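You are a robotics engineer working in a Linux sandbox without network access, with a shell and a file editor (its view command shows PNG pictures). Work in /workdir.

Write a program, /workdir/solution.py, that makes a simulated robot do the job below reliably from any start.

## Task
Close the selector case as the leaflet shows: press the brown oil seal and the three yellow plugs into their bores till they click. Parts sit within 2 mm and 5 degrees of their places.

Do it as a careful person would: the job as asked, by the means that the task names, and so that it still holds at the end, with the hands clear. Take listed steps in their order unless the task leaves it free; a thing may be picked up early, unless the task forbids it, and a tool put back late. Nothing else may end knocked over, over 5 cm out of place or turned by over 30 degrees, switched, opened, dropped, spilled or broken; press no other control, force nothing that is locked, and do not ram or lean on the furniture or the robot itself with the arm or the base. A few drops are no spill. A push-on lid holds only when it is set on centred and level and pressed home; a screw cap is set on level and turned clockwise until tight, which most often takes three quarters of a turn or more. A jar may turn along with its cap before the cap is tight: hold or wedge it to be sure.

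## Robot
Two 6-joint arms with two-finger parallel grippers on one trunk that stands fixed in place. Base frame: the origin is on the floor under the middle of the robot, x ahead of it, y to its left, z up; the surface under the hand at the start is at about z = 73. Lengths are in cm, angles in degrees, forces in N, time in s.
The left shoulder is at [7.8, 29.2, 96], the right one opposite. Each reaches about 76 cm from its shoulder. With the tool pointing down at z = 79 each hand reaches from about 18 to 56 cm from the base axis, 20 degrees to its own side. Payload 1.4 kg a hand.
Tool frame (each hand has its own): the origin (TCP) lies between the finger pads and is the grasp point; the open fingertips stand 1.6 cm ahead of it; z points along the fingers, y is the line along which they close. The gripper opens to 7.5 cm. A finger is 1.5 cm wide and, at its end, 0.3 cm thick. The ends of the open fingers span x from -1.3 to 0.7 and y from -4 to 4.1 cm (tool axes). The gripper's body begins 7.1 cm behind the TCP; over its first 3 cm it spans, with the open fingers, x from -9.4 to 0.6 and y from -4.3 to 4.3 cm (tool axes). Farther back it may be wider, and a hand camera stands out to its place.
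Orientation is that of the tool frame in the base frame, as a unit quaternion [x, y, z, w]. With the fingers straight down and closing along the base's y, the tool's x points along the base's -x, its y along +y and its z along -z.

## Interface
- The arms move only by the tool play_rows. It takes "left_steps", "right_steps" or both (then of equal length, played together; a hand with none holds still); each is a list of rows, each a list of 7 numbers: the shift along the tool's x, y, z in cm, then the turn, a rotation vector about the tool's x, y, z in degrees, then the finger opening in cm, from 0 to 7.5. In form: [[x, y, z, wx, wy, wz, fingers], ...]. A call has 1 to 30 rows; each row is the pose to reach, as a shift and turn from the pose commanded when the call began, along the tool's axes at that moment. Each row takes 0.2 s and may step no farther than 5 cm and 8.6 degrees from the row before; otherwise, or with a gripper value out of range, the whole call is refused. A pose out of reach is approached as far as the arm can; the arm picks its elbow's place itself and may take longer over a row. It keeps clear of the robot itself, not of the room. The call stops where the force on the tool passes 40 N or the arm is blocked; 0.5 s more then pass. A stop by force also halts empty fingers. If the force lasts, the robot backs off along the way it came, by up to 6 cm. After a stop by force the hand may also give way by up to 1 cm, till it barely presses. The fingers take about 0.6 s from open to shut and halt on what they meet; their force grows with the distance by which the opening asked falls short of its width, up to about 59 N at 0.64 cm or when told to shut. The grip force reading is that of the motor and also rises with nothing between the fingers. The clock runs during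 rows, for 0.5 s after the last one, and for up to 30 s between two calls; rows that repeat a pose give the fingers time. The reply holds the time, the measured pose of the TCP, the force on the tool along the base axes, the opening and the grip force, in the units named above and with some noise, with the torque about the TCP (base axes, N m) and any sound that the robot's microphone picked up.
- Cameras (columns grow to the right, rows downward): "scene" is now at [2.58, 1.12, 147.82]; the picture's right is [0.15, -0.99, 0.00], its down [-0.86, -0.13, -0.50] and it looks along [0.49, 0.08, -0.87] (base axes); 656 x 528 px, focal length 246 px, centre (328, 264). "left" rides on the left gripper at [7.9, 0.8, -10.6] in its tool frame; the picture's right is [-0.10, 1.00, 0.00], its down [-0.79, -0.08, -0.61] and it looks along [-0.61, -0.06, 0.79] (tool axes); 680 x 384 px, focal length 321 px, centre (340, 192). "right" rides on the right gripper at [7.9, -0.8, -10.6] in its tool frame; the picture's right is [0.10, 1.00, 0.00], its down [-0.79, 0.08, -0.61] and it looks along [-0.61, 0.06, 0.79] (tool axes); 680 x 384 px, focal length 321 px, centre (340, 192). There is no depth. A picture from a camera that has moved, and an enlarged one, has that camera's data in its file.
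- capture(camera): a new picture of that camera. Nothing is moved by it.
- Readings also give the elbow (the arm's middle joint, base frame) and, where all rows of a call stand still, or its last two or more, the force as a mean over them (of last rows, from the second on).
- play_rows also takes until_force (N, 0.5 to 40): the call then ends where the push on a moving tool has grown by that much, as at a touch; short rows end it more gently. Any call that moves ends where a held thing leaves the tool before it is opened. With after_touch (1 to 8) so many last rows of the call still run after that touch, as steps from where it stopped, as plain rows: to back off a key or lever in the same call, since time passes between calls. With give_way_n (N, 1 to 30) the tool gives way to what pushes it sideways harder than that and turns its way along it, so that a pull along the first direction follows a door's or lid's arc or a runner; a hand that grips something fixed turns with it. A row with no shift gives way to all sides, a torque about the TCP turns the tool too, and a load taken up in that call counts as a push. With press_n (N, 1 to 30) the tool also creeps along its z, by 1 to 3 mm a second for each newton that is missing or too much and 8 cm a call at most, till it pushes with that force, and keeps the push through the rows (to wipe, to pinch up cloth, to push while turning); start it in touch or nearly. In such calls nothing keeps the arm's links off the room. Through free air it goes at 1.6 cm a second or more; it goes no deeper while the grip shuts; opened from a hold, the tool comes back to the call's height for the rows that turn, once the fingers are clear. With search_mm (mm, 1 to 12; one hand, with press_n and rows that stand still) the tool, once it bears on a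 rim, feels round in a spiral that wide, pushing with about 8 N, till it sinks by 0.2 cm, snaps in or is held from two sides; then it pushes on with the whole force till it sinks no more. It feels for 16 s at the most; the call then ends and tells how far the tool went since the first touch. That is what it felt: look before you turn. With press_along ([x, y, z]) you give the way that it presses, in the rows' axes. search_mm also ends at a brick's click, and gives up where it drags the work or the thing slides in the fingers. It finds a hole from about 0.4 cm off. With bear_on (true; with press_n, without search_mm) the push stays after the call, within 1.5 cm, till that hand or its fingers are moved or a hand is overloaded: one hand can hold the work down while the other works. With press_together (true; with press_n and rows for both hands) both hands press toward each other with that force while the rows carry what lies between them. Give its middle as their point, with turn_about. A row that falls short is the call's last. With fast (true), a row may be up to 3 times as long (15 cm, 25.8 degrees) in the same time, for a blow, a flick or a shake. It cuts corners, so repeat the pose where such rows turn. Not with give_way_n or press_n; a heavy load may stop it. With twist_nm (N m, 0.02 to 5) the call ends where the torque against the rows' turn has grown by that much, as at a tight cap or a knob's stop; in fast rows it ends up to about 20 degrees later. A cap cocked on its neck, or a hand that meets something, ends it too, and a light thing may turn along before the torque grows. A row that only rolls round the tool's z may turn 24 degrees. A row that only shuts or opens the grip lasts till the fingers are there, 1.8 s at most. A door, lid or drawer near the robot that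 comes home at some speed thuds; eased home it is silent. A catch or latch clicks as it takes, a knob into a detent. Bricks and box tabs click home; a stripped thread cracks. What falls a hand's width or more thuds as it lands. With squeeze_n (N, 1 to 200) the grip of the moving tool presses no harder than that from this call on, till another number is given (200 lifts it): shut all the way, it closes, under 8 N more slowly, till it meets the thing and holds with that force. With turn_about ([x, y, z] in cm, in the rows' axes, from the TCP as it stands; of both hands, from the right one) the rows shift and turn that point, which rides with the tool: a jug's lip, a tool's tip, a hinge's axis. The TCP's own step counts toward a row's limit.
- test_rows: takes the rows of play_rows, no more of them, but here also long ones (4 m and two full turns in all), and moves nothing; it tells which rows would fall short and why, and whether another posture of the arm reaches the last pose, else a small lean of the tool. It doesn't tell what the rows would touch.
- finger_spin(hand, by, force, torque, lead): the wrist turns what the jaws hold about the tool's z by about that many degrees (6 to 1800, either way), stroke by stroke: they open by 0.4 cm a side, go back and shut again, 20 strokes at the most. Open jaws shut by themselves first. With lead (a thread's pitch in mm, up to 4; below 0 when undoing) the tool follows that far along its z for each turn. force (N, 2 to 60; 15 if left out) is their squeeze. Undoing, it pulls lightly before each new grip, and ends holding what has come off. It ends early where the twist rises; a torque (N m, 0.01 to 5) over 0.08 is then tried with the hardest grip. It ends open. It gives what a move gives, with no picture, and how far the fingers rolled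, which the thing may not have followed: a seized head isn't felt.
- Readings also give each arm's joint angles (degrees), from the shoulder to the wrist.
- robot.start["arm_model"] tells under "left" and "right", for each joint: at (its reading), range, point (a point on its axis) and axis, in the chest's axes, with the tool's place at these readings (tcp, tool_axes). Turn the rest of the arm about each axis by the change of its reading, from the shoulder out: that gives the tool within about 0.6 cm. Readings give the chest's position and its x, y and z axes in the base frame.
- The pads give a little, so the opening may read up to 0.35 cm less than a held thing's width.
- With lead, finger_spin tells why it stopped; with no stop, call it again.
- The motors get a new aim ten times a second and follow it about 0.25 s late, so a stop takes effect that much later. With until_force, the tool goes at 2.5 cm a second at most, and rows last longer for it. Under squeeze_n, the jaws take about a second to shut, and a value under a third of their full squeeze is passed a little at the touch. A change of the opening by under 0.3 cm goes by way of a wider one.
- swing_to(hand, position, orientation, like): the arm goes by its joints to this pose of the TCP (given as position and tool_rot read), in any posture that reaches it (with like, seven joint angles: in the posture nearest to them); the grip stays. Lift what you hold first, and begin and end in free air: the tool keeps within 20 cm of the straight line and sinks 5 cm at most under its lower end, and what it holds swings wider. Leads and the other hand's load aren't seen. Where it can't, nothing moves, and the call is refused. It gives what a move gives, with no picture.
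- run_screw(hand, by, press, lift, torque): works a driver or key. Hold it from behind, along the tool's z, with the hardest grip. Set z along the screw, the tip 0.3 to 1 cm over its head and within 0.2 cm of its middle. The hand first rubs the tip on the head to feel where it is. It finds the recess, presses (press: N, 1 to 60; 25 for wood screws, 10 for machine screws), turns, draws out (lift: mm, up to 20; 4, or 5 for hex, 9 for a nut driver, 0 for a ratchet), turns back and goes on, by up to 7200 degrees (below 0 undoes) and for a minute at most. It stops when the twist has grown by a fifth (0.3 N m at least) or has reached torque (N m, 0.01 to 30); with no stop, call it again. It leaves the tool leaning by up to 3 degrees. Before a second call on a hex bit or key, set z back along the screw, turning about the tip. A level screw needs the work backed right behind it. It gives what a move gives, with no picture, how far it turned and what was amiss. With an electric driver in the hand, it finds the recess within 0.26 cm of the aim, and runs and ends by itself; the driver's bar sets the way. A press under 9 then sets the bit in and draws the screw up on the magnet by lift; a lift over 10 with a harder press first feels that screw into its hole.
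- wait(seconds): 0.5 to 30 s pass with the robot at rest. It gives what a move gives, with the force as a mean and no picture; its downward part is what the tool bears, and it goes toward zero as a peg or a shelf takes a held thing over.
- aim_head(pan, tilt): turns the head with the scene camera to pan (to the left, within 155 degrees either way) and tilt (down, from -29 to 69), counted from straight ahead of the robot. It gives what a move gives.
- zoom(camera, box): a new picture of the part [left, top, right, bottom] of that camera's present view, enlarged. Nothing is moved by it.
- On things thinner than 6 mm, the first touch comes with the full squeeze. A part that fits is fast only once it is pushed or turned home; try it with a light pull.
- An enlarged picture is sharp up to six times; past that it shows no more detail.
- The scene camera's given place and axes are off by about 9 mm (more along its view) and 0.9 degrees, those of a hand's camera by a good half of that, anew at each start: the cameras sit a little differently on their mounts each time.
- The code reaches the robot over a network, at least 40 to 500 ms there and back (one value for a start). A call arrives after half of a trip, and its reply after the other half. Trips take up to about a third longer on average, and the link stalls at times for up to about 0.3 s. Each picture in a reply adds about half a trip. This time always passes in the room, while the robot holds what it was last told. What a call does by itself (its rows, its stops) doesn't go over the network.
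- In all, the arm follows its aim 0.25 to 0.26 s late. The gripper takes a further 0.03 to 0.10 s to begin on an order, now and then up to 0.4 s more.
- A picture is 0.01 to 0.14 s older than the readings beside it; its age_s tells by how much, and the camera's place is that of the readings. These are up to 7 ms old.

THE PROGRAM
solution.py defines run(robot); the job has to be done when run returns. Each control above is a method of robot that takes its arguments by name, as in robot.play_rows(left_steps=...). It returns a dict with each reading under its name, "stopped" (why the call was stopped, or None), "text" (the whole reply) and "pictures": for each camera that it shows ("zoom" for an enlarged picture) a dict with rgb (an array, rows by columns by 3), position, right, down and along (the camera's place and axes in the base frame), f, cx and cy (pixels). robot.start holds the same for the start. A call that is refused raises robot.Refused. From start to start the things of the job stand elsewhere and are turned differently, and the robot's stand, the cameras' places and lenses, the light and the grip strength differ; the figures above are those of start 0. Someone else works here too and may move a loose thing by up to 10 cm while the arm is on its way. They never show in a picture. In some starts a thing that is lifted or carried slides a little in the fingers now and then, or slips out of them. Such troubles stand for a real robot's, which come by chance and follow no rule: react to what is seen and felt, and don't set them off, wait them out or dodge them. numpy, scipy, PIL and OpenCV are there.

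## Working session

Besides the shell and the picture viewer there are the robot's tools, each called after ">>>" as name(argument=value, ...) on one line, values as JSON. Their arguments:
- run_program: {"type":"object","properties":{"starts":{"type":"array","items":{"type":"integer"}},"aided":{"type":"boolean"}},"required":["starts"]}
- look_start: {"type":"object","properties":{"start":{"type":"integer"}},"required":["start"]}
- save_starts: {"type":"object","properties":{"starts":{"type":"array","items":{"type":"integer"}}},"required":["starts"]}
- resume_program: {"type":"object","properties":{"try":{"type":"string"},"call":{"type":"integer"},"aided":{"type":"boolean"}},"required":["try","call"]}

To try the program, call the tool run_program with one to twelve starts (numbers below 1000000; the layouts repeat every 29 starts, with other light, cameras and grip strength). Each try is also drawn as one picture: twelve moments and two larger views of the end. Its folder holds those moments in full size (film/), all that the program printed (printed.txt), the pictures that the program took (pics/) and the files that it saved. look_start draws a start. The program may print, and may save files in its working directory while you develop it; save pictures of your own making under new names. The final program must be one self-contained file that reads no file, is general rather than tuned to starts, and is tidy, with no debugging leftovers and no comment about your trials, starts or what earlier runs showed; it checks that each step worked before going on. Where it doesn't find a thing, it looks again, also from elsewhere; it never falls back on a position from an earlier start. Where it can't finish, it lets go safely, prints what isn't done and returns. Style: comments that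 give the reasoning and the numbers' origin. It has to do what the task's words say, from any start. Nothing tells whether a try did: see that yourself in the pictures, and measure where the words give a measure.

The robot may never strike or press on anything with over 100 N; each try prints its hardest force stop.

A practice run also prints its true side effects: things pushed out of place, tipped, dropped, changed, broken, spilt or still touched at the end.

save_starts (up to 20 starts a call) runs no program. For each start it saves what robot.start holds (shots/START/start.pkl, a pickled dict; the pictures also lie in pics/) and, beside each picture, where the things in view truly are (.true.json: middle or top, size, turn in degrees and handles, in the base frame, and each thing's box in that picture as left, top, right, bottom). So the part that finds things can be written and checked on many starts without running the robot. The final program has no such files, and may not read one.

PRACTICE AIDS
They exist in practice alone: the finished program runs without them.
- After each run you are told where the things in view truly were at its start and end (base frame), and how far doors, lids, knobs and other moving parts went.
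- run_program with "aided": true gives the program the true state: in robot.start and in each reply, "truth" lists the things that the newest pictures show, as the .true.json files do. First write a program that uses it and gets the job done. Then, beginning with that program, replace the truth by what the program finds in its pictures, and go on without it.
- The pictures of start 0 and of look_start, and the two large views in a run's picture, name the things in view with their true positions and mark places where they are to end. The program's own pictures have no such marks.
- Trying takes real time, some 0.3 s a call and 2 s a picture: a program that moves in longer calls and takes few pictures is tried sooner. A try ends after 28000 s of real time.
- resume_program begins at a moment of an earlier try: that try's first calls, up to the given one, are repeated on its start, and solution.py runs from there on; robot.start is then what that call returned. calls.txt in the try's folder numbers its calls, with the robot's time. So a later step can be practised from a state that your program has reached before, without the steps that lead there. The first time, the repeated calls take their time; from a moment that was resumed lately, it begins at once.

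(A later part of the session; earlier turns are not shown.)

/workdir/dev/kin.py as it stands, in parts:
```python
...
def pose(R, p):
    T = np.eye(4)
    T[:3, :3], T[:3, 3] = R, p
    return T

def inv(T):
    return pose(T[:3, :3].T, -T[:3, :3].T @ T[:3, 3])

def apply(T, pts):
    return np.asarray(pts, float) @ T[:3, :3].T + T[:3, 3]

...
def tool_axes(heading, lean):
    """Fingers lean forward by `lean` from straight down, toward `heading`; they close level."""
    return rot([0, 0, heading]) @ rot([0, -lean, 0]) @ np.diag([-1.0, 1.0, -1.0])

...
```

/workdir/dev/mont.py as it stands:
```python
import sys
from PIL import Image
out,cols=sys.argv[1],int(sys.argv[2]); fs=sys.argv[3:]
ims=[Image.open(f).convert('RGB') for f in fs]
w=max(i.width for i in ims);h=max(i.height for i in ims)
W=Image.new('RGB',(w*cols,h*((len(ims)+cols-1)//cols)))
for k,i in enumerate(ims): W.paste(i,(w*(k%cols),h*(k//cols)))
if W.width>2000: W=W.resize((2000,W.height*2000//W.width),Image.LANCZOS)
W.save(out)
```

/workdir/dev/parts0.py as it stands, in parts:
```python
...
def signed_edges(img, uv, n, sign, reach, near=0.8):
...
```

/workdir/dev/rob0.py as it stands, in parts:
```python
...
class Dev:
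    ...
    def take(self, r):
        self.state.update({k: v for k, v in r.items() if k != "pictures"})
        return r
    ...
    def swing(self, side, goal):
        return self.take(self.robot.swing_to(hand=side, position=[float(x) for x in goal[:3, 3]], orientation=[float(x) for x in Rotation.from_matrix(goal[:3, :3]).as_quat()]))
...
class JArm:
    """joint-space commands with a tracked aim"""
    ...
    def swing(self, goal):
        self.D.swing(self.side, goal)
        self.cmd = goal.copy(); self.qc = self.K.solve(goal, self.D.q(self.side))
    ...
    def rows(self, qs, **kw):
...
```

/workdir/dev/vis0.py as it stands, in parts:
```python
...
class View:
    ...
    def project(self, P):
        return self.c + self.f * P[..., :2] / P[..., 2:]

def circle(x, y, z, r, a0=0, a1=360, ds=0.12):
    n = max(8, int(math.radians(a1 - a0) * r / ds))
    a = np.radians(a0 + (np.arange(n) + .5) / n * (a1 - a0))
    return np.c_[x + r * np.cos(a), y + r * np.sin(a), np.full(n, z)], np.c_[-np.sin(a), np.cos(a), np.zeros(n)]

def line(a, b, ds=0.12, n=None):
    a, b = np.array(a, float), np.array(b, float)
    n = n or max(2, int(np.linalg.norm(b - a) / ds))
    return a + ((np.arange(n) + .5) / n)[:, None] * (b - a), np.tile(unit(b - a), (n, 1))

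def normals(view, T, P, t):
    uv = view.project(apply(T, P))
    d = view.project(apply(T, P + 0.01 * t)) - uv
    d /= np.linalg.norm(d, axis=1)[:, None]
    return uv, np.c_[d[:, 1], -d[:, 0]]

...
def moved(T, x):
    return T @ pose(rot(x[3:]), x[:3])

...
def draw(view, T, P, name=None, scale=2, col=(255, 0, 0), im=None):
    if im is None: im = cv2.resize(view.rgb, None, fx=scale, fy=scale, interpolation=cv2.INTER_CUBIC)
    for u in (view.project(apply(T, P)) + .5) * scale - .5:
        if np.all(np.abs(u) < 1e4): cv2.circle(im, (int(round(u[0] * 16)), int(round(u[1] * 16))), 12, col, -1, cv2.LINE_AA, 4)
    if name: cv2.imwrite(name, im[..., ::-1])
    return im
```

```bash
cd /workdir/dev; cat > t8.py <<'EOF'
import pickle,sys,numpy as np,glob,re
np.set_printoptions(linewidth=220,suppress=True,precision=2)
L=[]
for l in open(glob.glob(sys.argv[1]+'/printed.txt')[0]):
    m=re.findall(r'\[([^\]]*)\]',l)
    if len(m)==3 and ' cmd ' in l: L.append((l.split()[0],*[np.array(x.split(),float) for x in m]))
for j in range(6):
    r=[l for l in L if l[0]==f'ramp{j}']
    if not r: continue
    print('J',j+1); print(' q',np.array([l[2][j] for l in r])); print(' e',np.array([l[3][j] for l in r])); print('others end',r[-1][3])
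for l in L:
    if not l[0].startswith('ramp'): print(l[0],l[2],l[3])
EOF
python3 t8.py '../runs/006*'
```

```text
J 1
 q [-0.32 -0.31 -0.29 -0.16 -0.08 -0.    0.04  0.11  0.24  0.32  0.39  0.42  0.47  0.51  0.51  0.52  0.52  0.57  0.57  0.51  0.51  0.47  0.41  0.32  0.31  0.3   0.27  0.21  0.21  0.2   0.18  0.12  0.11  0.09 -0.11 -0.12
 -0.19 -0.21 -0.37 -0.38 -0.5  -0.6  -0.66 -0.66 -0.66 -0.66 -0.58 -0.57 -0.5  -0.42 -0.42 -0.42 -0.39 -0.33 -0.32 -0.31]
 e [ 0.4   0.47  0.53  0.48  0.48  0.48  0.52  0.53  0.48  0.48  0.49  0.54  0.57  0.61  0.53  0.44  0.36  0.23  0.15  0.13  0.05  0.01 -0.01  0.   -0.07 -0.14 -0.19 -0.21 -0.29 -0.36 -0.42 -0.44 -0.51 -0.57 -0.45 -0.52
 -0.53 -0.59 -0.51 -0.58 -0.54 -0.52 -0.38 -0.3  -0.22 -0.14 -0.14 -0.07 -0.06 -0.06  0.02  0.1   0.15  0.17  0.24  0.31]
others end [ 0.31  0.15 -0.21 -0.92 -0.43 -0.58]
J 2
 q [-0.15 -0.14 -0.13 -0.14 -0.11 -0.1  -0.04 -0.05 -0.01  0.46  0.54  1.17  1.18  1.24  1.49  1.56  1.57  1.67  1.88  1.93  1.95  1.94  1.94  1.95  1.9   1.89  1.88  1.87  1.87  1.88  1.87  1.85  1.78  1.77  1.76  1.77
  1.76  1.69  1.66  1.65  1.58  0.8   0.8   0.77  0.76  0.17 -0.02 -0.03 -0.05 -0.24 -0.76 -0.83 -0.84 -0.9  -0.91 -0.92 -0.91 -0.93 -0.91 -0.93 -0.93 -0.92 -0.92 -0.92 -0.93 -0.93 -0.94 -0.93 -0.88 -0.86 -0.85 -0.85]
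 e [ 0.35  0.54  0.73  0.94  1.11  1.3   1.44  1.65  1.81  1.54  1.66  1.23  1.42  1.56  1.51  1.64  1.83  1.93  1.52  1.27  1.05  0.86  0.66  0.45  0.3   0.11 -0.08 -0.27 -0.47 -0.68 -0.87 -1.05 -1.18 -1.37 -1.56 -1.77
 -1.96 -2.09 -2.26 -2.45 -2.58 -2.   -2.2  -2.37 -2.56 -2.17 -2.18 -2.37 -2.55 -2.56 -2.24 -2.37 -2.56 -2.7  -2.49 -2.28 -2.09 -1.87 -1.69 -1.47 -1.27 -1.08 -0.88 -0.68 -0.47 -0.27 -0.06  0.13  0.28  0.46  0.65  0.85]
others end [ 0.01  0.85  0.1  -0.71 -0.43 -0.38]
J 3
 q [-0.08 -0.08 -0.08 -0.07 -0.1  -0.09  0.31  0.4   0.43  0.6   0.63  0.92  1.19  1.21  1.21  1.82  2.22  2.23  2.3   2.3   2.31  2.31  2.22  2.24  2.24  2.24  2.22  2.22  2.22  1.93  1.92  1.71  1.54  1.04  1.12  1.04
  1.02  0.92  0.83  0.84  0.84  0.13  0.13  0.04 -0.57 -0.57 -0.57 -1.06 -1.57 -1.57 -1.58 -1.59 -2.19 -2.2  -2.2  -2.2  -2.2  -2.27 -2.19 -2.19 -2.18 -1.99 -1.97 -1.59 -1.6  -1.6  -1.32 -1.1  -1.1  -0.71 -0.7  -0.68]
 e [ 0.23  0.38  0.53  0.67  0.85  0.99  0.74  0.8   0.92  0.9   1.02  0.88  0.76  0.89  1.04  0.58  0.33  0.47  0.25  0.1  -0.06 -0.21 -0.27 -0.44 -0.59 -0.74 -0.87 -1.02 -1.17 -1.03 -1.17 -1.11 -1.09 -0.74 -0.97 -1.04
 -1.17 -1.22 -1.28 -1.44 -1.59 -1.03 -1.18 -1.24 -0.78 -0.93 -1.08 -0.74 -0.38 -0.53 -0.67 -0.81 -0.36 -0.5  -0.35 -0.2  -0.05  0.17  0.24  0.39  0.53  0.49  0.62  0.39  0.55  0.7   0.57  0.5   0.65  0.41  0.55  0.68]
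others end [ 0.08  0.42  0.68 -0.52 -0.22 -0.28]
J 4
 q [ 0.52  0.51  0.51  0.51  0.51  0.52  0.52  0.63  0.72  0.72  0.72  1.52  1.52  1.52  1.72  1.72  1.72  1.81  2.01  2.01  2.01  2.01  2.01  2.01  2.01  1.93  1.91  1.92  1.9   1.82  1.63  1.61  1.6   1.52  0.83  0.83
  0.81 -0.08 -0.16 -0.18 -0.17 -0.19 -1.17 -1.28 -1.28 -1.48 -1.59 -1.76 -1.76 -1.78 -1.76 -1.77 -1.78 -1.68 -1.69 -1.69 -1.69 -1.69 -1.69 -1.69 -1.68 -1.67 -1.67 -1.17]
 e [-0.32 -0.11  0.09  0.29  0.49  0.68  0.88  0.97  1.08  1.28  1.48  0.88  1.08  1.28  1.28  1.48  1.28  0.99  0.59  0.39  0.19 -0.01 -0.21 -0.41 -0.61 -0.73 -0.91 -1.12 -1.3  -1.42 -1.43 -1.61 -1.8  -1.92 -1.43 -1.63
 -1.81 -1.12 -1.24 -1.42 -1.63 -1.81 -1.03 -1.12 -1.32 -1.32 -1.41 -1.44 -1.24 -1.02 -0.84 -0.63 -0.42 -0.32 -0.11  0.09  0.29  0.49  0.69  0.89  1.08  1.27  1.47  1.17]
others end [ 0.01  0.21  0.16  1.17 -0.23 -0.18]
J 5
 q [ 0.23  0.23  0.22  0.32  0.33  0.32  0.62  0.83  0.83  0.83  1.32  1.32  1.73  1.73  1.73  1.72  1.73  1.71  1.71  1.72  1.63  1.52  1.52  1.42  1.42  1.42  1.42  0.82  0.73  0.72  0.72  0.02  0.03  0.01 -0.37 -0.47
 -1.07 -1.17 -1.17 -1.17 -1.57 -1.59 -1.58 -1.58 -1.59 -1.58 -1.57 -1.58 -1.48 -1.48 -1.48 -1.38 -1.37 -1.37 -1.29 -0.88]
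 e [-0.03  0.17  0.38  0.48  0.67  0.88  0.78  0.77  0.97  1.17  0.88  1.08  0.87  1.07  0.87  0.68  0.47  0.29  0.09 -0.12 -0.23 -0.32 -0.52 -0.62 -0.82 -1.02 -1.22 -0.82 -0.93 -1.12 -1.32 -0.82 -1.03 -1.21 -1.03 -1.13
 -0.73 -0.83 -1.03 -1.23 -1.03 -1.21 -1.02 -0.82 -0.61 -0.42 -0.23 -0.02  0.08  0.28  0.48  0.58  0.77  0.97  1.09  0.88]
others end [-0.02  0.12  0.17  0.78  0.88 -0.18]
J 6
 q [ 0.18  0.18  0.28  0.28  0.58  0.88  0.88  1.28  1.58  1.68  1.68  1.69  1.69  1.69  1.58  1.58  1.58  1.58  1.48  0.88  0.88  0.28  0.28 -0.22 -0.32 -0.82 -0.92 -1.52 -1.52 -2.02 -2.12 -2.12 -2.02 -2.02 -2.02 -2.02
 -1.72 -1.52 -1.42 -1.02]
 e [ 0.12  0.42  0.62  0.92  0.92  0.92  1.22  1.12  1.12  1.32  1.02  0.71  0.41  0.11 -0.08 -0.38 -0.68 -0.98 -1.18 -0.88 -1.18 -0.88 -1.18 -0.98 -1.18 -0.98 -1.18 -0.88 -1.18 -0.98 -0.58 -0.28 -0.08  0.22  0.52  0.82
  0.82  0.92  1.12  1.02]
others end [0.02 0.06 0.1  0.59 0.57 1.02]
start [-0.91 -0.3   1.84  4.02  0.63  3.88] [ 0.91  0.3  -1.84 -4.02 -0.63 -3.88]
start [-0.39 -0.25  1.02  1.53  0.62  0.88] [ 0.39  0.25 -1.02 -1.53 -0.62 -0.88]
start [-0.38 -0.26  1.    1.52  0.62  0.89] [ 0.38  0.26 -1.   -1.52 -0.62 -0.89]
goal [ 0.18 -0.16 -0.6  -0.69  0.13  0.38] [ 0.37 -0.76 -1.23 -1.24  1.12  1.27]
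```

```bash
cd /workdir/dev; cat > e4.py <<'EOF'

def run(robot):
    np.set_printoptions(linewidth=200, suppress=True, precision=2)
    D = Dev(robot); side = "right"
    D.swing("left", pose(tool_axes(0, 0), [26, 34, 100]))
    A = JArm(D, side)
    A.swing(pose(tool_axes(20, 28), [54, -12, 90]))
    D.take(robot.wait(seconds=1))
    q0 = A.qc.copy(); log = []
    static = np.array([0.55, 2.2, 1.2, 1.7, 1.2, 1.2])
    rng = np.random.default_rng(1)
    A.rows([A.q()])
    for k in range(150):
        q = A.q()
        a = np.zeros(6)
        js = [(0, 2), (4, 3), (5, 1)][k % 3]
        for j in js:
            s = np.sign(q0[j] - q[j] + rng.normal() * 1.0)
            a[j] = s * rng.uniform(0.9, 2.0) * static[j]
        A.rows([q + a, q])
        q2 = A.q()
        log.append((a, q, q2))
        pickle.dump(log, open("log.pkl", "wb"))
EOF
cat kin.py rob0.py e4.py > ../solution.py
cat > t9.py <<'EOF'
import pickle,sys,numpy as np,glob,cv2
L=pickle.load(open(glob.glob(sys.argv[1]+'/log.pkl')[0],'rb'))
A=np.array([l[0] for l in L]);D=np.array([l[2]-l[1] for l in L])
im=np.full((800,1500,3),255,np.uint8)
for j in range(6):
    ox,oy=250+500*(j%3),200+400*(j//3); sx=230/np.abs(A[:,j]).max(); sy=120
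    for g in np.arange(-1.5,1.6,.5): cv2.line(im,(ox-240,int(oy-g*sy)),(ox+240,int(oy-g*sy)),(200,200,200))
    for g in range(-4,5):
        if abs(g*sx)<240: cv2.line(im,(int(ox+g*sx),oy-190),(int(ox+g*sx),oy+190),(200,200,200)); cv2.putText(im,str(g),(int(ox+g*sx),oy+190),0,.5,(0,0,0))
    cv2.putText(im,'J%d'%(j+1),(ox-230,oy-160),0,.7,(0,0,0))
    for a,d in zip(A[:,j],D[:,j]): cv2.circle(im,(int(ox+a*sx),int(oy-d*sy)),3,(0,0,255),-1)
cv2.imwrite('../pics/z.png',im)
EOF
```

```text
(no output)
```

>>> run_program(starts=[0,4], aided=true)

```text
start 0: the program ran to its end; ended at 201 s after 154 calls; force stops 0; side effects: none; picture: runs/007_start0/film.png
truly, at the start (base frame, cm): oil seal middle [33.4, 7.9, 73.6], turned 95.0 degrees; wide bore plug middle [50.1, 20.4, 73.8], turned 8.0 degrees; narrow bore plug middle [51.4, -16.9, 73.8], turned 69.0 degrees; narrow bore plug middle [37.3, -1.7, 73.8], turned -67.0 degrees; star knob middle [47.8, 40.7, 74.0], turned -90.0 degrees; star knob middle [55.3, 40.7, 74.0], turned -90.0 degrees
truly, at the end (base frame, cm): oil seal middle [33.4, 7.9, 73.6], turned 95.0 degrees; wide bore plug middle [50.1, 20.4, 73.8], turned 8.0 degrees; narrow bore plug middle [51.4, -16.9, 73.8], turned 69.0 degrees; narrow bore plug middle [37.3, -1.7, 73.8], turned -67.0 degrees; star knob middle [47.8, 40.7, 74.0], turned -90.0 degrees; leaflet middle [80.5, 9.5, 86.3], turned -95.0 degrees; star knob middle [55.3, 40.7, 74.0], turned -90.0 degrees; yellow tilting fixture middle [53.1, 61.8, 79.5], turned to -0.0 degrees (shut 0.0, open 40.0)
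truly, parts that move: yellow tilting fixture turns from 0 (shut) to 40 (open) degrees: -0 at the start, -0 to -0 on the way, -0 at the end

start 4: the program ran to its end; ended at 169 s after 154 calls; force stops 0; side effects: none; picture: runs/007_start4/film.png
truly, at the start (base frame, cm): oil seal middle [36.9, 8.5, 73.6], turned 57.0 degrees; wide bore plug middle [64.5, 15.9, 73.8], turned 83.0 degrees; narrow bore plug middle [54.7, -29.1, 73.8], turned 54.0 degrees; narrow bore plug middle [43.1, -20.8, 73.8], turned -33.0 degrees; star knob middle [47.8, 35.7, 74.0], turned -90.0 degrees
truly, at the end (base frame, cm): oil seal middle [36.9, 8.5, 73.6], turned 57.0 degrees; wide bore plug middle [64.5, 15.9, 73.8], turned 83.0 degrees; narrow bore plug middle [54.7, -29.1, 73.8], turned 54.0 degrees; narrow bore plug middle [43.1, -20.8, 73.8], turned -33.0 degrees; leaflet middle [80.2, -1.8, 86.3], turned -91.0 degrees; star knob middle [47.8, 35.7, 74.0], turned -90.0 degrees; star knob middle [55.3, 35.7, 74.0], turned -90.0 degrees; yellow tilting fixture middle [53.1, 56.8, 79.5], turned to -0.0 degrees (shut 0.0, open 40.0)
truly, parts that move: yellow tilting fixture turns from 0 (shut) to 40 (open) degrees: -0 at the start, -0 to -0 on the way, -0 at the end
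```

```bash
cd /workdir/dev; ls ../runs; python3 t9.py '../runs/007*'; cp ../pics/z.png /tmp/a.png; python3 t9.py '../runs/008*'; cp ../pics/z.png /tmp/b.png; python3 mont.py ../pics/z.png 1 /tmp/a.png /tmp/b.png
```

```text
002_start12
003_start5
004_start0
005_start0
006_start0
007_start0
007_start4Traceback (most recent call last):
  File "/workdir/dev/t9.py", line 2, in <module>
    L=pickle.load(open(glob.glob(sys.argv[1]+'/log.pkl')[0],'rb'))
                       ~~~~~~~~~~~~~~~~~~~~~~~~~~~~~~~~~^^^
IndexError: list index out of range
```

View /workdir/pics/z.png

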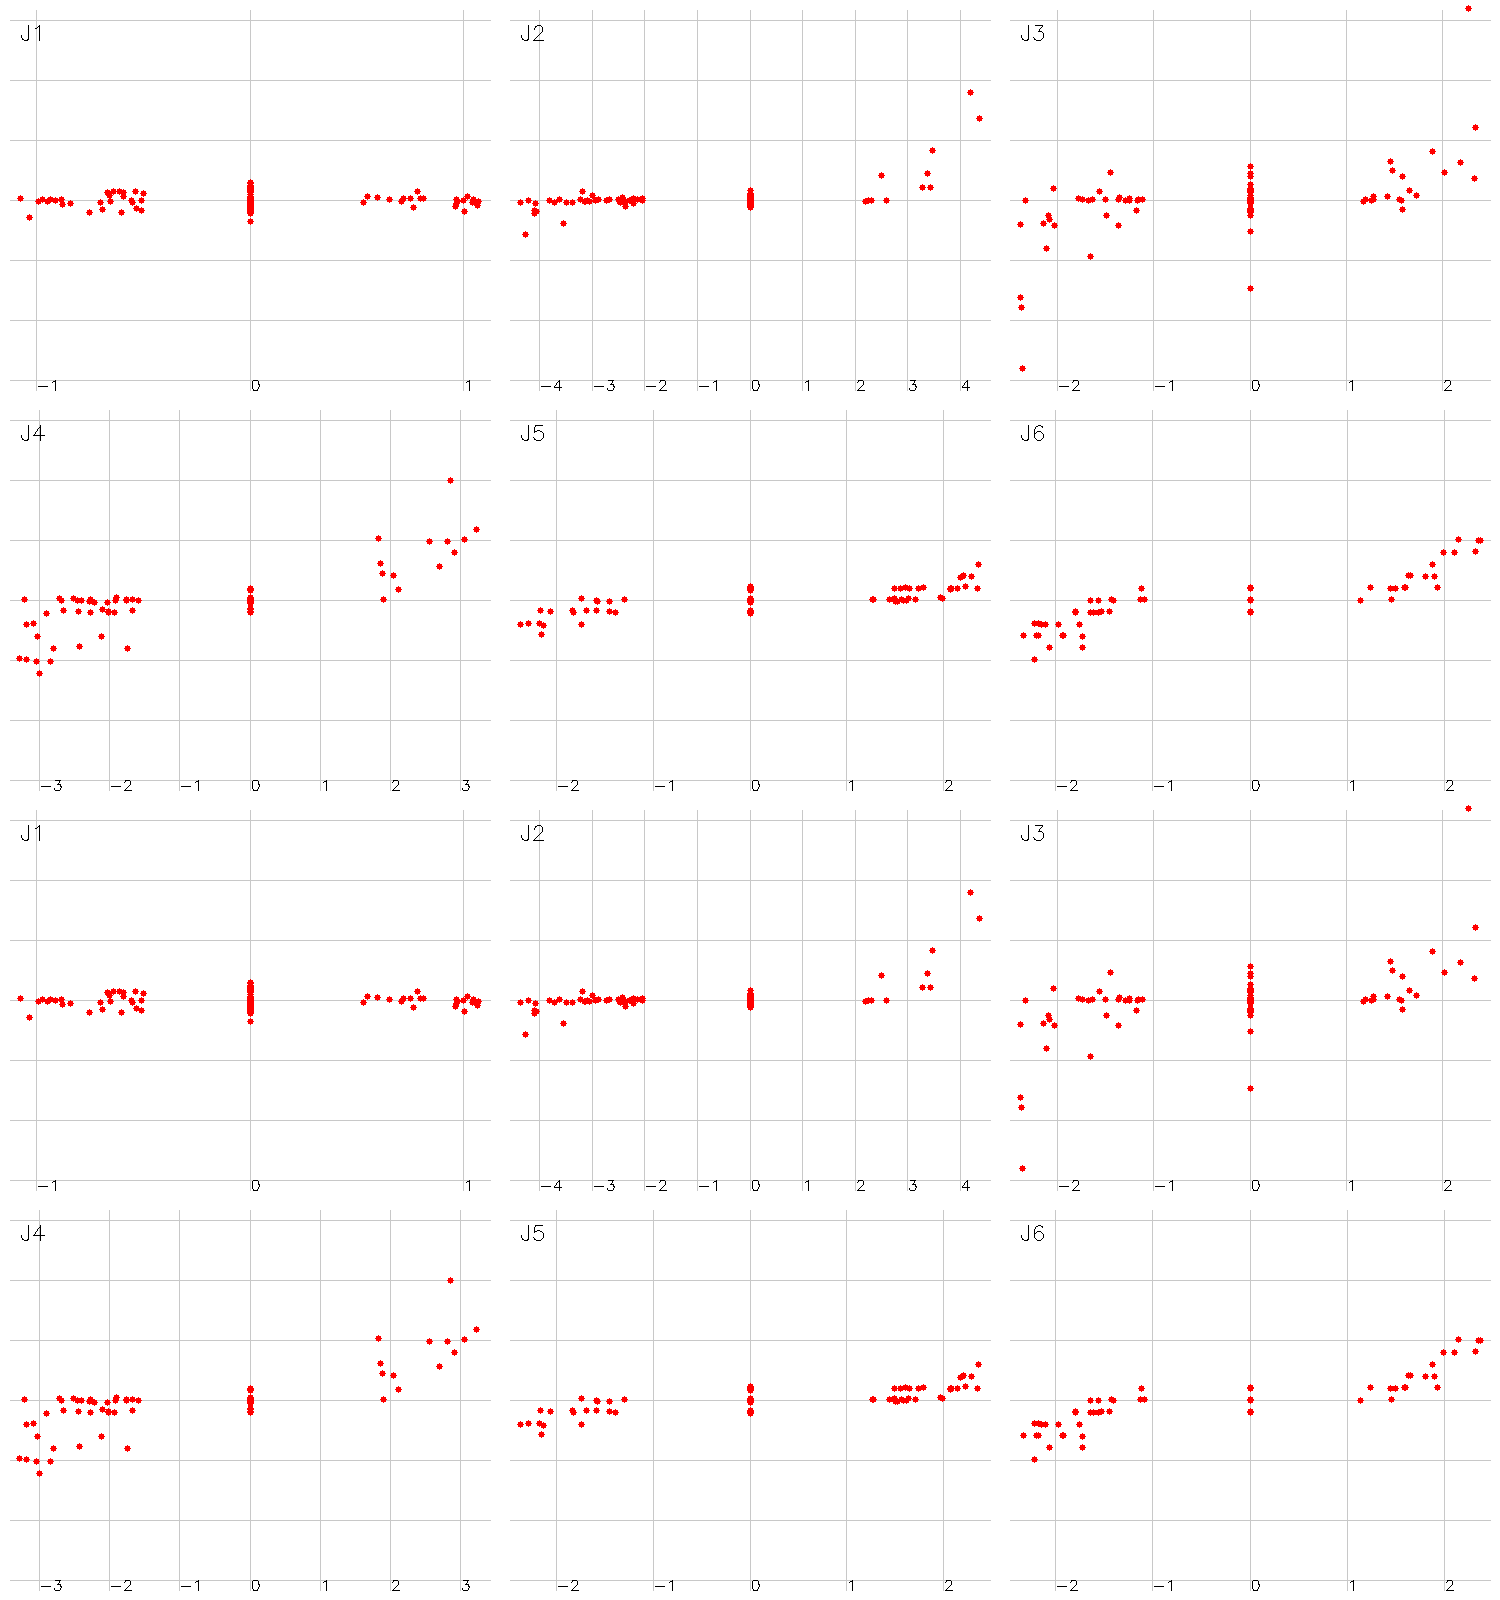

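```bash
cd /workdir/dev; cat > t10.py <<'EOF'
from vis0 import *
R='../runs/004_start0/'
ims=[]
for side in ('left','right'):
  for g in (7.5,):
   for nm in ('f','F'):
    p,st=pickle.load(open(R+f'{nm}_{side}_{g}.pkl','rb')) if not (nm=='F') else pickle.load(open(R+f'F_{side}_{g}.pkl','rb')); v=View(p)
    tool=pose(Rotation.from_quat(st[side+'_tool_rot']).as_matrix(),st[side+'_position'])
    X=inv(v.T)@tool; print(side,inv(X).round(4), st[side+'_width'])
    for s in (-1,1):
        sc=80 if nm=='f' else 40
        xs=(np.arange(400)-300)/sc; zs=2.5-np.arange(480)/sc
        Xx,Z=np.meshgrid(xs,zs); P=np.stack([Xx,np.full_like(Xx,s*g/2),Z],-1)
        uv=v.project(apply(X,P)).astype(np.float32)
        im=cv2.remap(v.rgb,uv[...,0],uv[...,1],cv2.INTER_CUBIC); im=np.clip(im*2.,0,255).astype(np.uint8)
        for x in range(-7,3): cv2.line(im,(300+x*sc,0),(300+x*sc,480),(255,0,0) if x==0 else (0,120,255))
        for z in range(-9,3): cv2.line(im,(0,int((2.5-z)*sc)),(400,int((2.5-z)*sc)),(255,0,0) if z==0 else (0,120,255))
        ims.append(im)
cv2.imwrite('../pics/z.png',np.vstack([np.hstack(ims[:4]),np.hstack(ims[4:])])[...,::-1])
EOF
python3 t10.py
```

```text
left [[ -0.0984  -0.7862  -0.6101   7.9728]
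 [  0.9952  -0.0777  -0.0603   0.7741]
 [  0.      -0.6131   0.79   -10.6521]
 [  0.       0.       0.       1.    ]] 7.5
left [[-9.83000e-02 -7.86200e-01 -6.10100e-01  7.97280e+00]
 [ 9.95200e-01 -7.76000e-02 -6.04000e-02  7.74100e-01]
 [ 1.00000e-04 -6.13100e-01  7.90000e-01 -1.06521e+01]
 [ 0.00000e+00  0.00000e+00  0.00000e+00  1.00000e+00]] 7.5
right [[ 9.88000e-02 -7.86900e-01 -6.09100e-01  7.87750e+00]
 [ 9.95100e-01  7.71000e-02  6.18000e-02 -7.78500e-01]
 [-1.70000e-03 -6.12200e-01  7.90700e-01 -1.06515e+01]
 [ 0.00000e+00  0.00000e+00  0.00000e+00  1.00000e+00]] 7.45
right [[ 9.89000e-02 -7.86900e-01 -6.09100e-01  7.87750e+00]
 [ 9.95100e-01  7.71000e-02  6.19000e-02 -7.78500e-01]
 [-1.80000e-03 -6.12200e-01  7.90700e-01 -1.06515e+01]
 [ 0.00000e+00  0.00000e+00  0.00000e+00  1.00000e+00]] 7.45
```

View /workdir/pics/z.png

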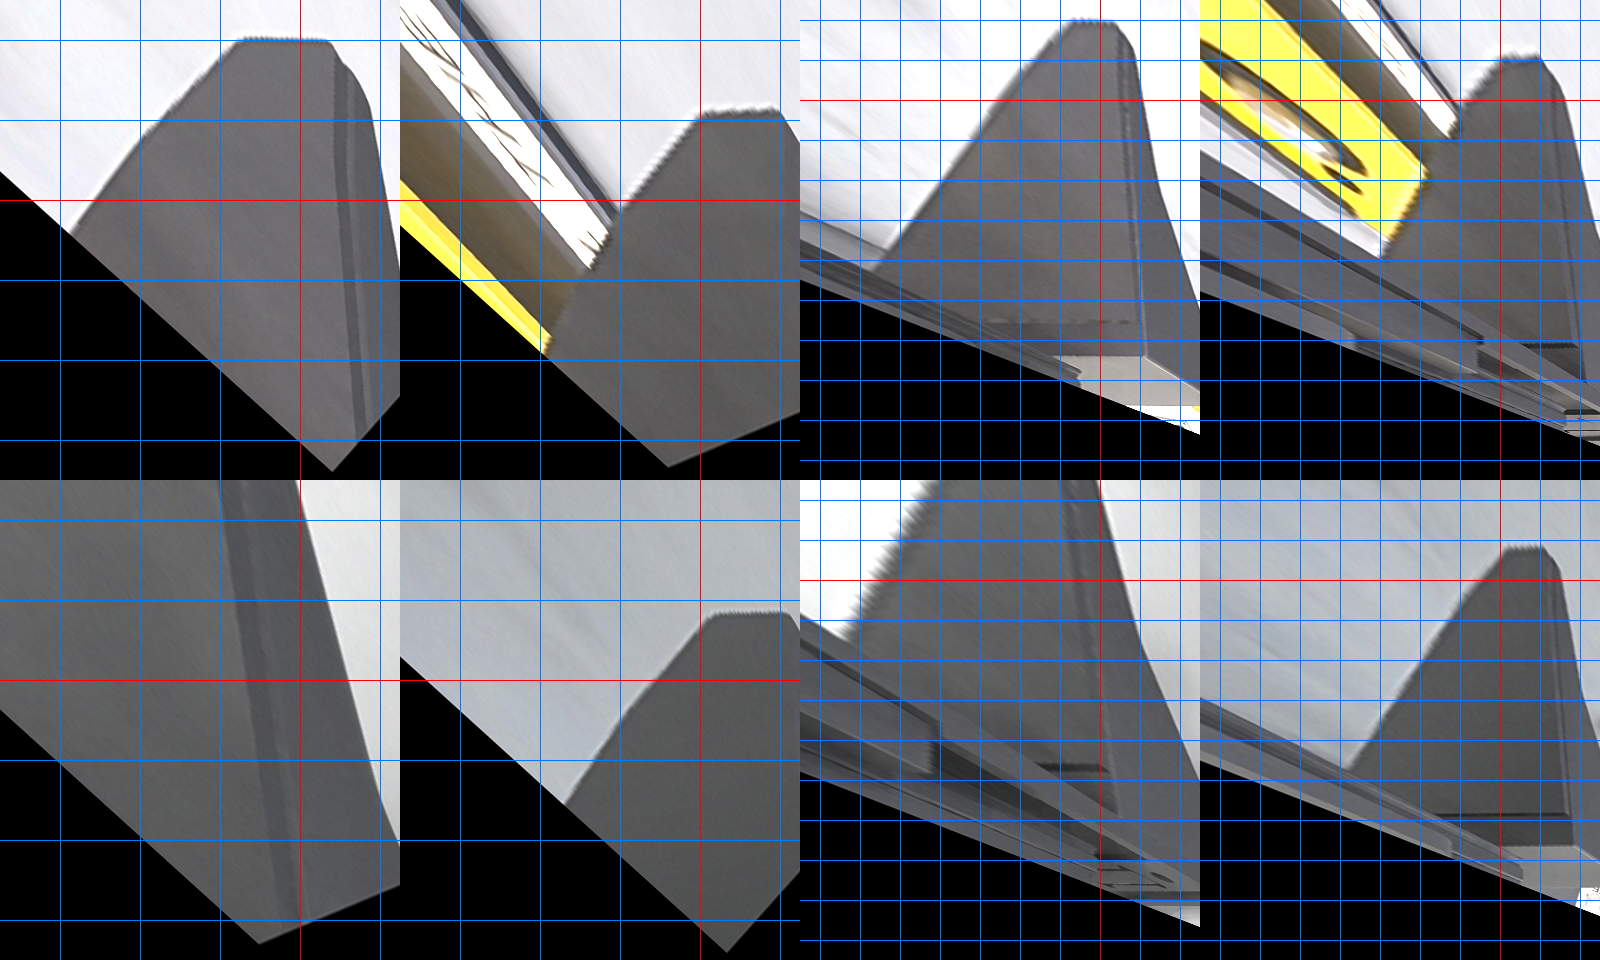

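```bash
cd /workdir/dev; cat > fing.py <<'EOF'
from parts0 import *
np.set_printoptions(linewidth=200,suppress=True,precision=3)
R='../runs/004_start0/'
def finger(m,w):
    # m: tip back x, knee x,z, far x,z ; outer y,z * 4
    pad=[(0.65,0,1.6),(m[0],0,1.6),(m[1],0,m[2]),(m[3],0,-3.0)]
    out=[(0.65,m[4],1.4),(0.65,m[5],m[6]),(0.65,m[7],-4.0)]
    P=[];t=[]
    for s in (-1,1):
        segs=[line(pad[0],pad[1],n=10),line(pad[1],pad[2],n=14),line(pad[2],pad[3],n=24),line(out[1],out[0],n=20),line(out[2],out[1],n=24),line((0.65,0.22,m[8]),(0.65,0.04,m[8]),n=6)]
        for p,d in segs:
            p=p+[0,w/2,0]
            P.append(p*[1,s,1]); t.append(d*[1,s,1]*s)
    return np.vstack(P),np.vstack(t)
m=np.array([-0.42,-1.7,0.3,-4.2,0.33,0.95,-0.5,3.0,1.65])
V=[]
def add(p,st,side,w,key):
    v=View(p); tool=pose(Rotation.from_quat(st[side+'_tool_rot']).as_matrix(),st[side+'_position'])
    V.append([v,inv(v.T)@tool,w,key,cv2.GaussianBlur(v.grey,(0,0),0.8)])
for side in ('left','right'):
    for g in (7.5,4.0):
        for nm in 'fF': add(*pickle.load(open(R+f'{nm}_{side}_{g}.pkl','rb')),side,g,side)
X={'left':np.array([0,0,0,0,0,0.]),'right':np.array([0,0.0,0,0,0,0.])}
nom={k:[v[1] for v in V if v[3]==k][0] for k in X}
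# coarse: grid over mount shifts
for k in X:
    v,_,w,_,img=[v for v in V if v[3]==k][1]
    gx,gy=cv2.Sobel(cv2.GaussianBlur(img,(0,0),1),cv2.CV_32F,1,0),cv2.Sobel(cv2.GaussianBlur(img,(0,0),1),cv2.CV_32F,0,1)
    P,t=finger(m,w); best=[]
    for d in np.mgrid[-.8:.81:.1,-.8:.81:.1,-.8:.81:.1].reshape(3,-1).T:
        uv,n=normals(v,moved(nom[k],np.r_[d,0,0,0]),P,t); i=np.clip(uv.round().astype(int),0,[679,383])
        g=gx[i[:,1],i[:,0]]*n[:,0]+gy[i[:,1],i[:,0]]*n[:,1]
        best.append((np.abs(np.tanh(g/30).sum()),np.tanh(g/30).sum(),*d))
    print(max(best)); X[k][:3]=max(best)[2:]; sign=np.sign(max(best)[1])
for reach in (8,5,3,2,2):
    obs=[]
    for v,_,w,k,img in V:
        P,t=finger(m,w); uv,n=normals(v,moved(nom[k],X[k]),P,t)
        off,st=signed_edges(img,uv,n,np.full(len(P),sign),reach); ok=st>1.5
        obs.append((ok,(uv+off[:,None]*n)[ok],n[ok]))
    def res(x):
        xs={'left':x[9:15],'right':x[15:]}; Rr=[]
        for (v,_,w,k,_),(ok,tg,n) in zip(V,obs):
            Rr.append(np.sum((v.project(apply(moved(nom[k],xs[k]),finger(x[:9],w)[0][ok]))-tg)*n,1))
        return np.concatenate(Rr+[x[12:15]*2,x[18:]*2])
    r=least_squares(res,np.r_[m,X['left'],X['right']],loss='cauchy',f_scale=max(.4,reach/5))
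    m=r.x[:9]; X={'left':r.x[9:15],'right':r.x[15:]}; print(np.median(abs(r.fun)),m,X)
for i,(v,_,w,k,_) in enumerate(V): draw(v,moved(nom[k],X[k]),finger(m,w)[0],f'/tmp/f{i}.png',1)
EOF
python3 fing.py; python3 mont.py ../pics/z.png 2 /tmp/f[0-7].png
```

```text
(np.float64(123.91948082951535), np.float64(-123.91948082951535), np.float64(-0.09999999999999998), np.float64(0.19999999999999996), np.float64(-0.09999999999999998))
(np.float64(135.21532820983344), np.float64(-135.21532820983344), np.float64(-0.4), np.float64(0.5), np.float64(0.40000000000000013))
0.48723781633599184 [-0.451 -1.927 -0.064 -3.467  0.303  0.968 -1.53   2.584  1.572] {'left': array([-0.006,  0.151,  0.038,  0.25 ,  0.237, -0.546]), 'right': array([-0.255,  0.49 ,  0.453, -0.041,  0.107, -0.346])}
0.395932852495473 [-0.43  -1.831 -0.013 -3.472  0.337  0.856 -1.332  1.976  1.639] {'left': array([-0.028,  0.151,  0.05 ,  0.33 ,  0.451, -0.647]), 'right': array([-0.274,  0.498,  0.467,  0.183,  0.005, -0.244])}
0.2643598825333705 [-0.442 -1.777  0.088 -3.429  0.325  0.787 -1.101  2.018  1.569] {'left': array([-0.006,  0.15 ,  0.051,  0.287,  0.494, -0.636]), 'right': array([-0.267,  0.5  ,  0.473,  0.218,  0.112, -0.275])}
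0.20406551619693408 [-0.454 -1.734  0.131 -3.349  0.316  0.78  -1.041  2.065  1.541] {'left': array([-0.003,  0.15 ,  0.049,  0.275,  1.233, -0.611]), 'right': array([-0.268,  0.502,  0.483,  0.233,  0.562, -0.252])}
0.20444153739003595 [-0.454 -1.726  0.143 -3.344  0.314  0.779 -1.041  2.065  1.54 ] {'left': array([-0.002,  0.15 ,  0.049,  0.276,  1.259, -0.606]), 'right': array([-0.266,  0.502,  0.482,  0.23 ,  0.595, -0.253])}
```

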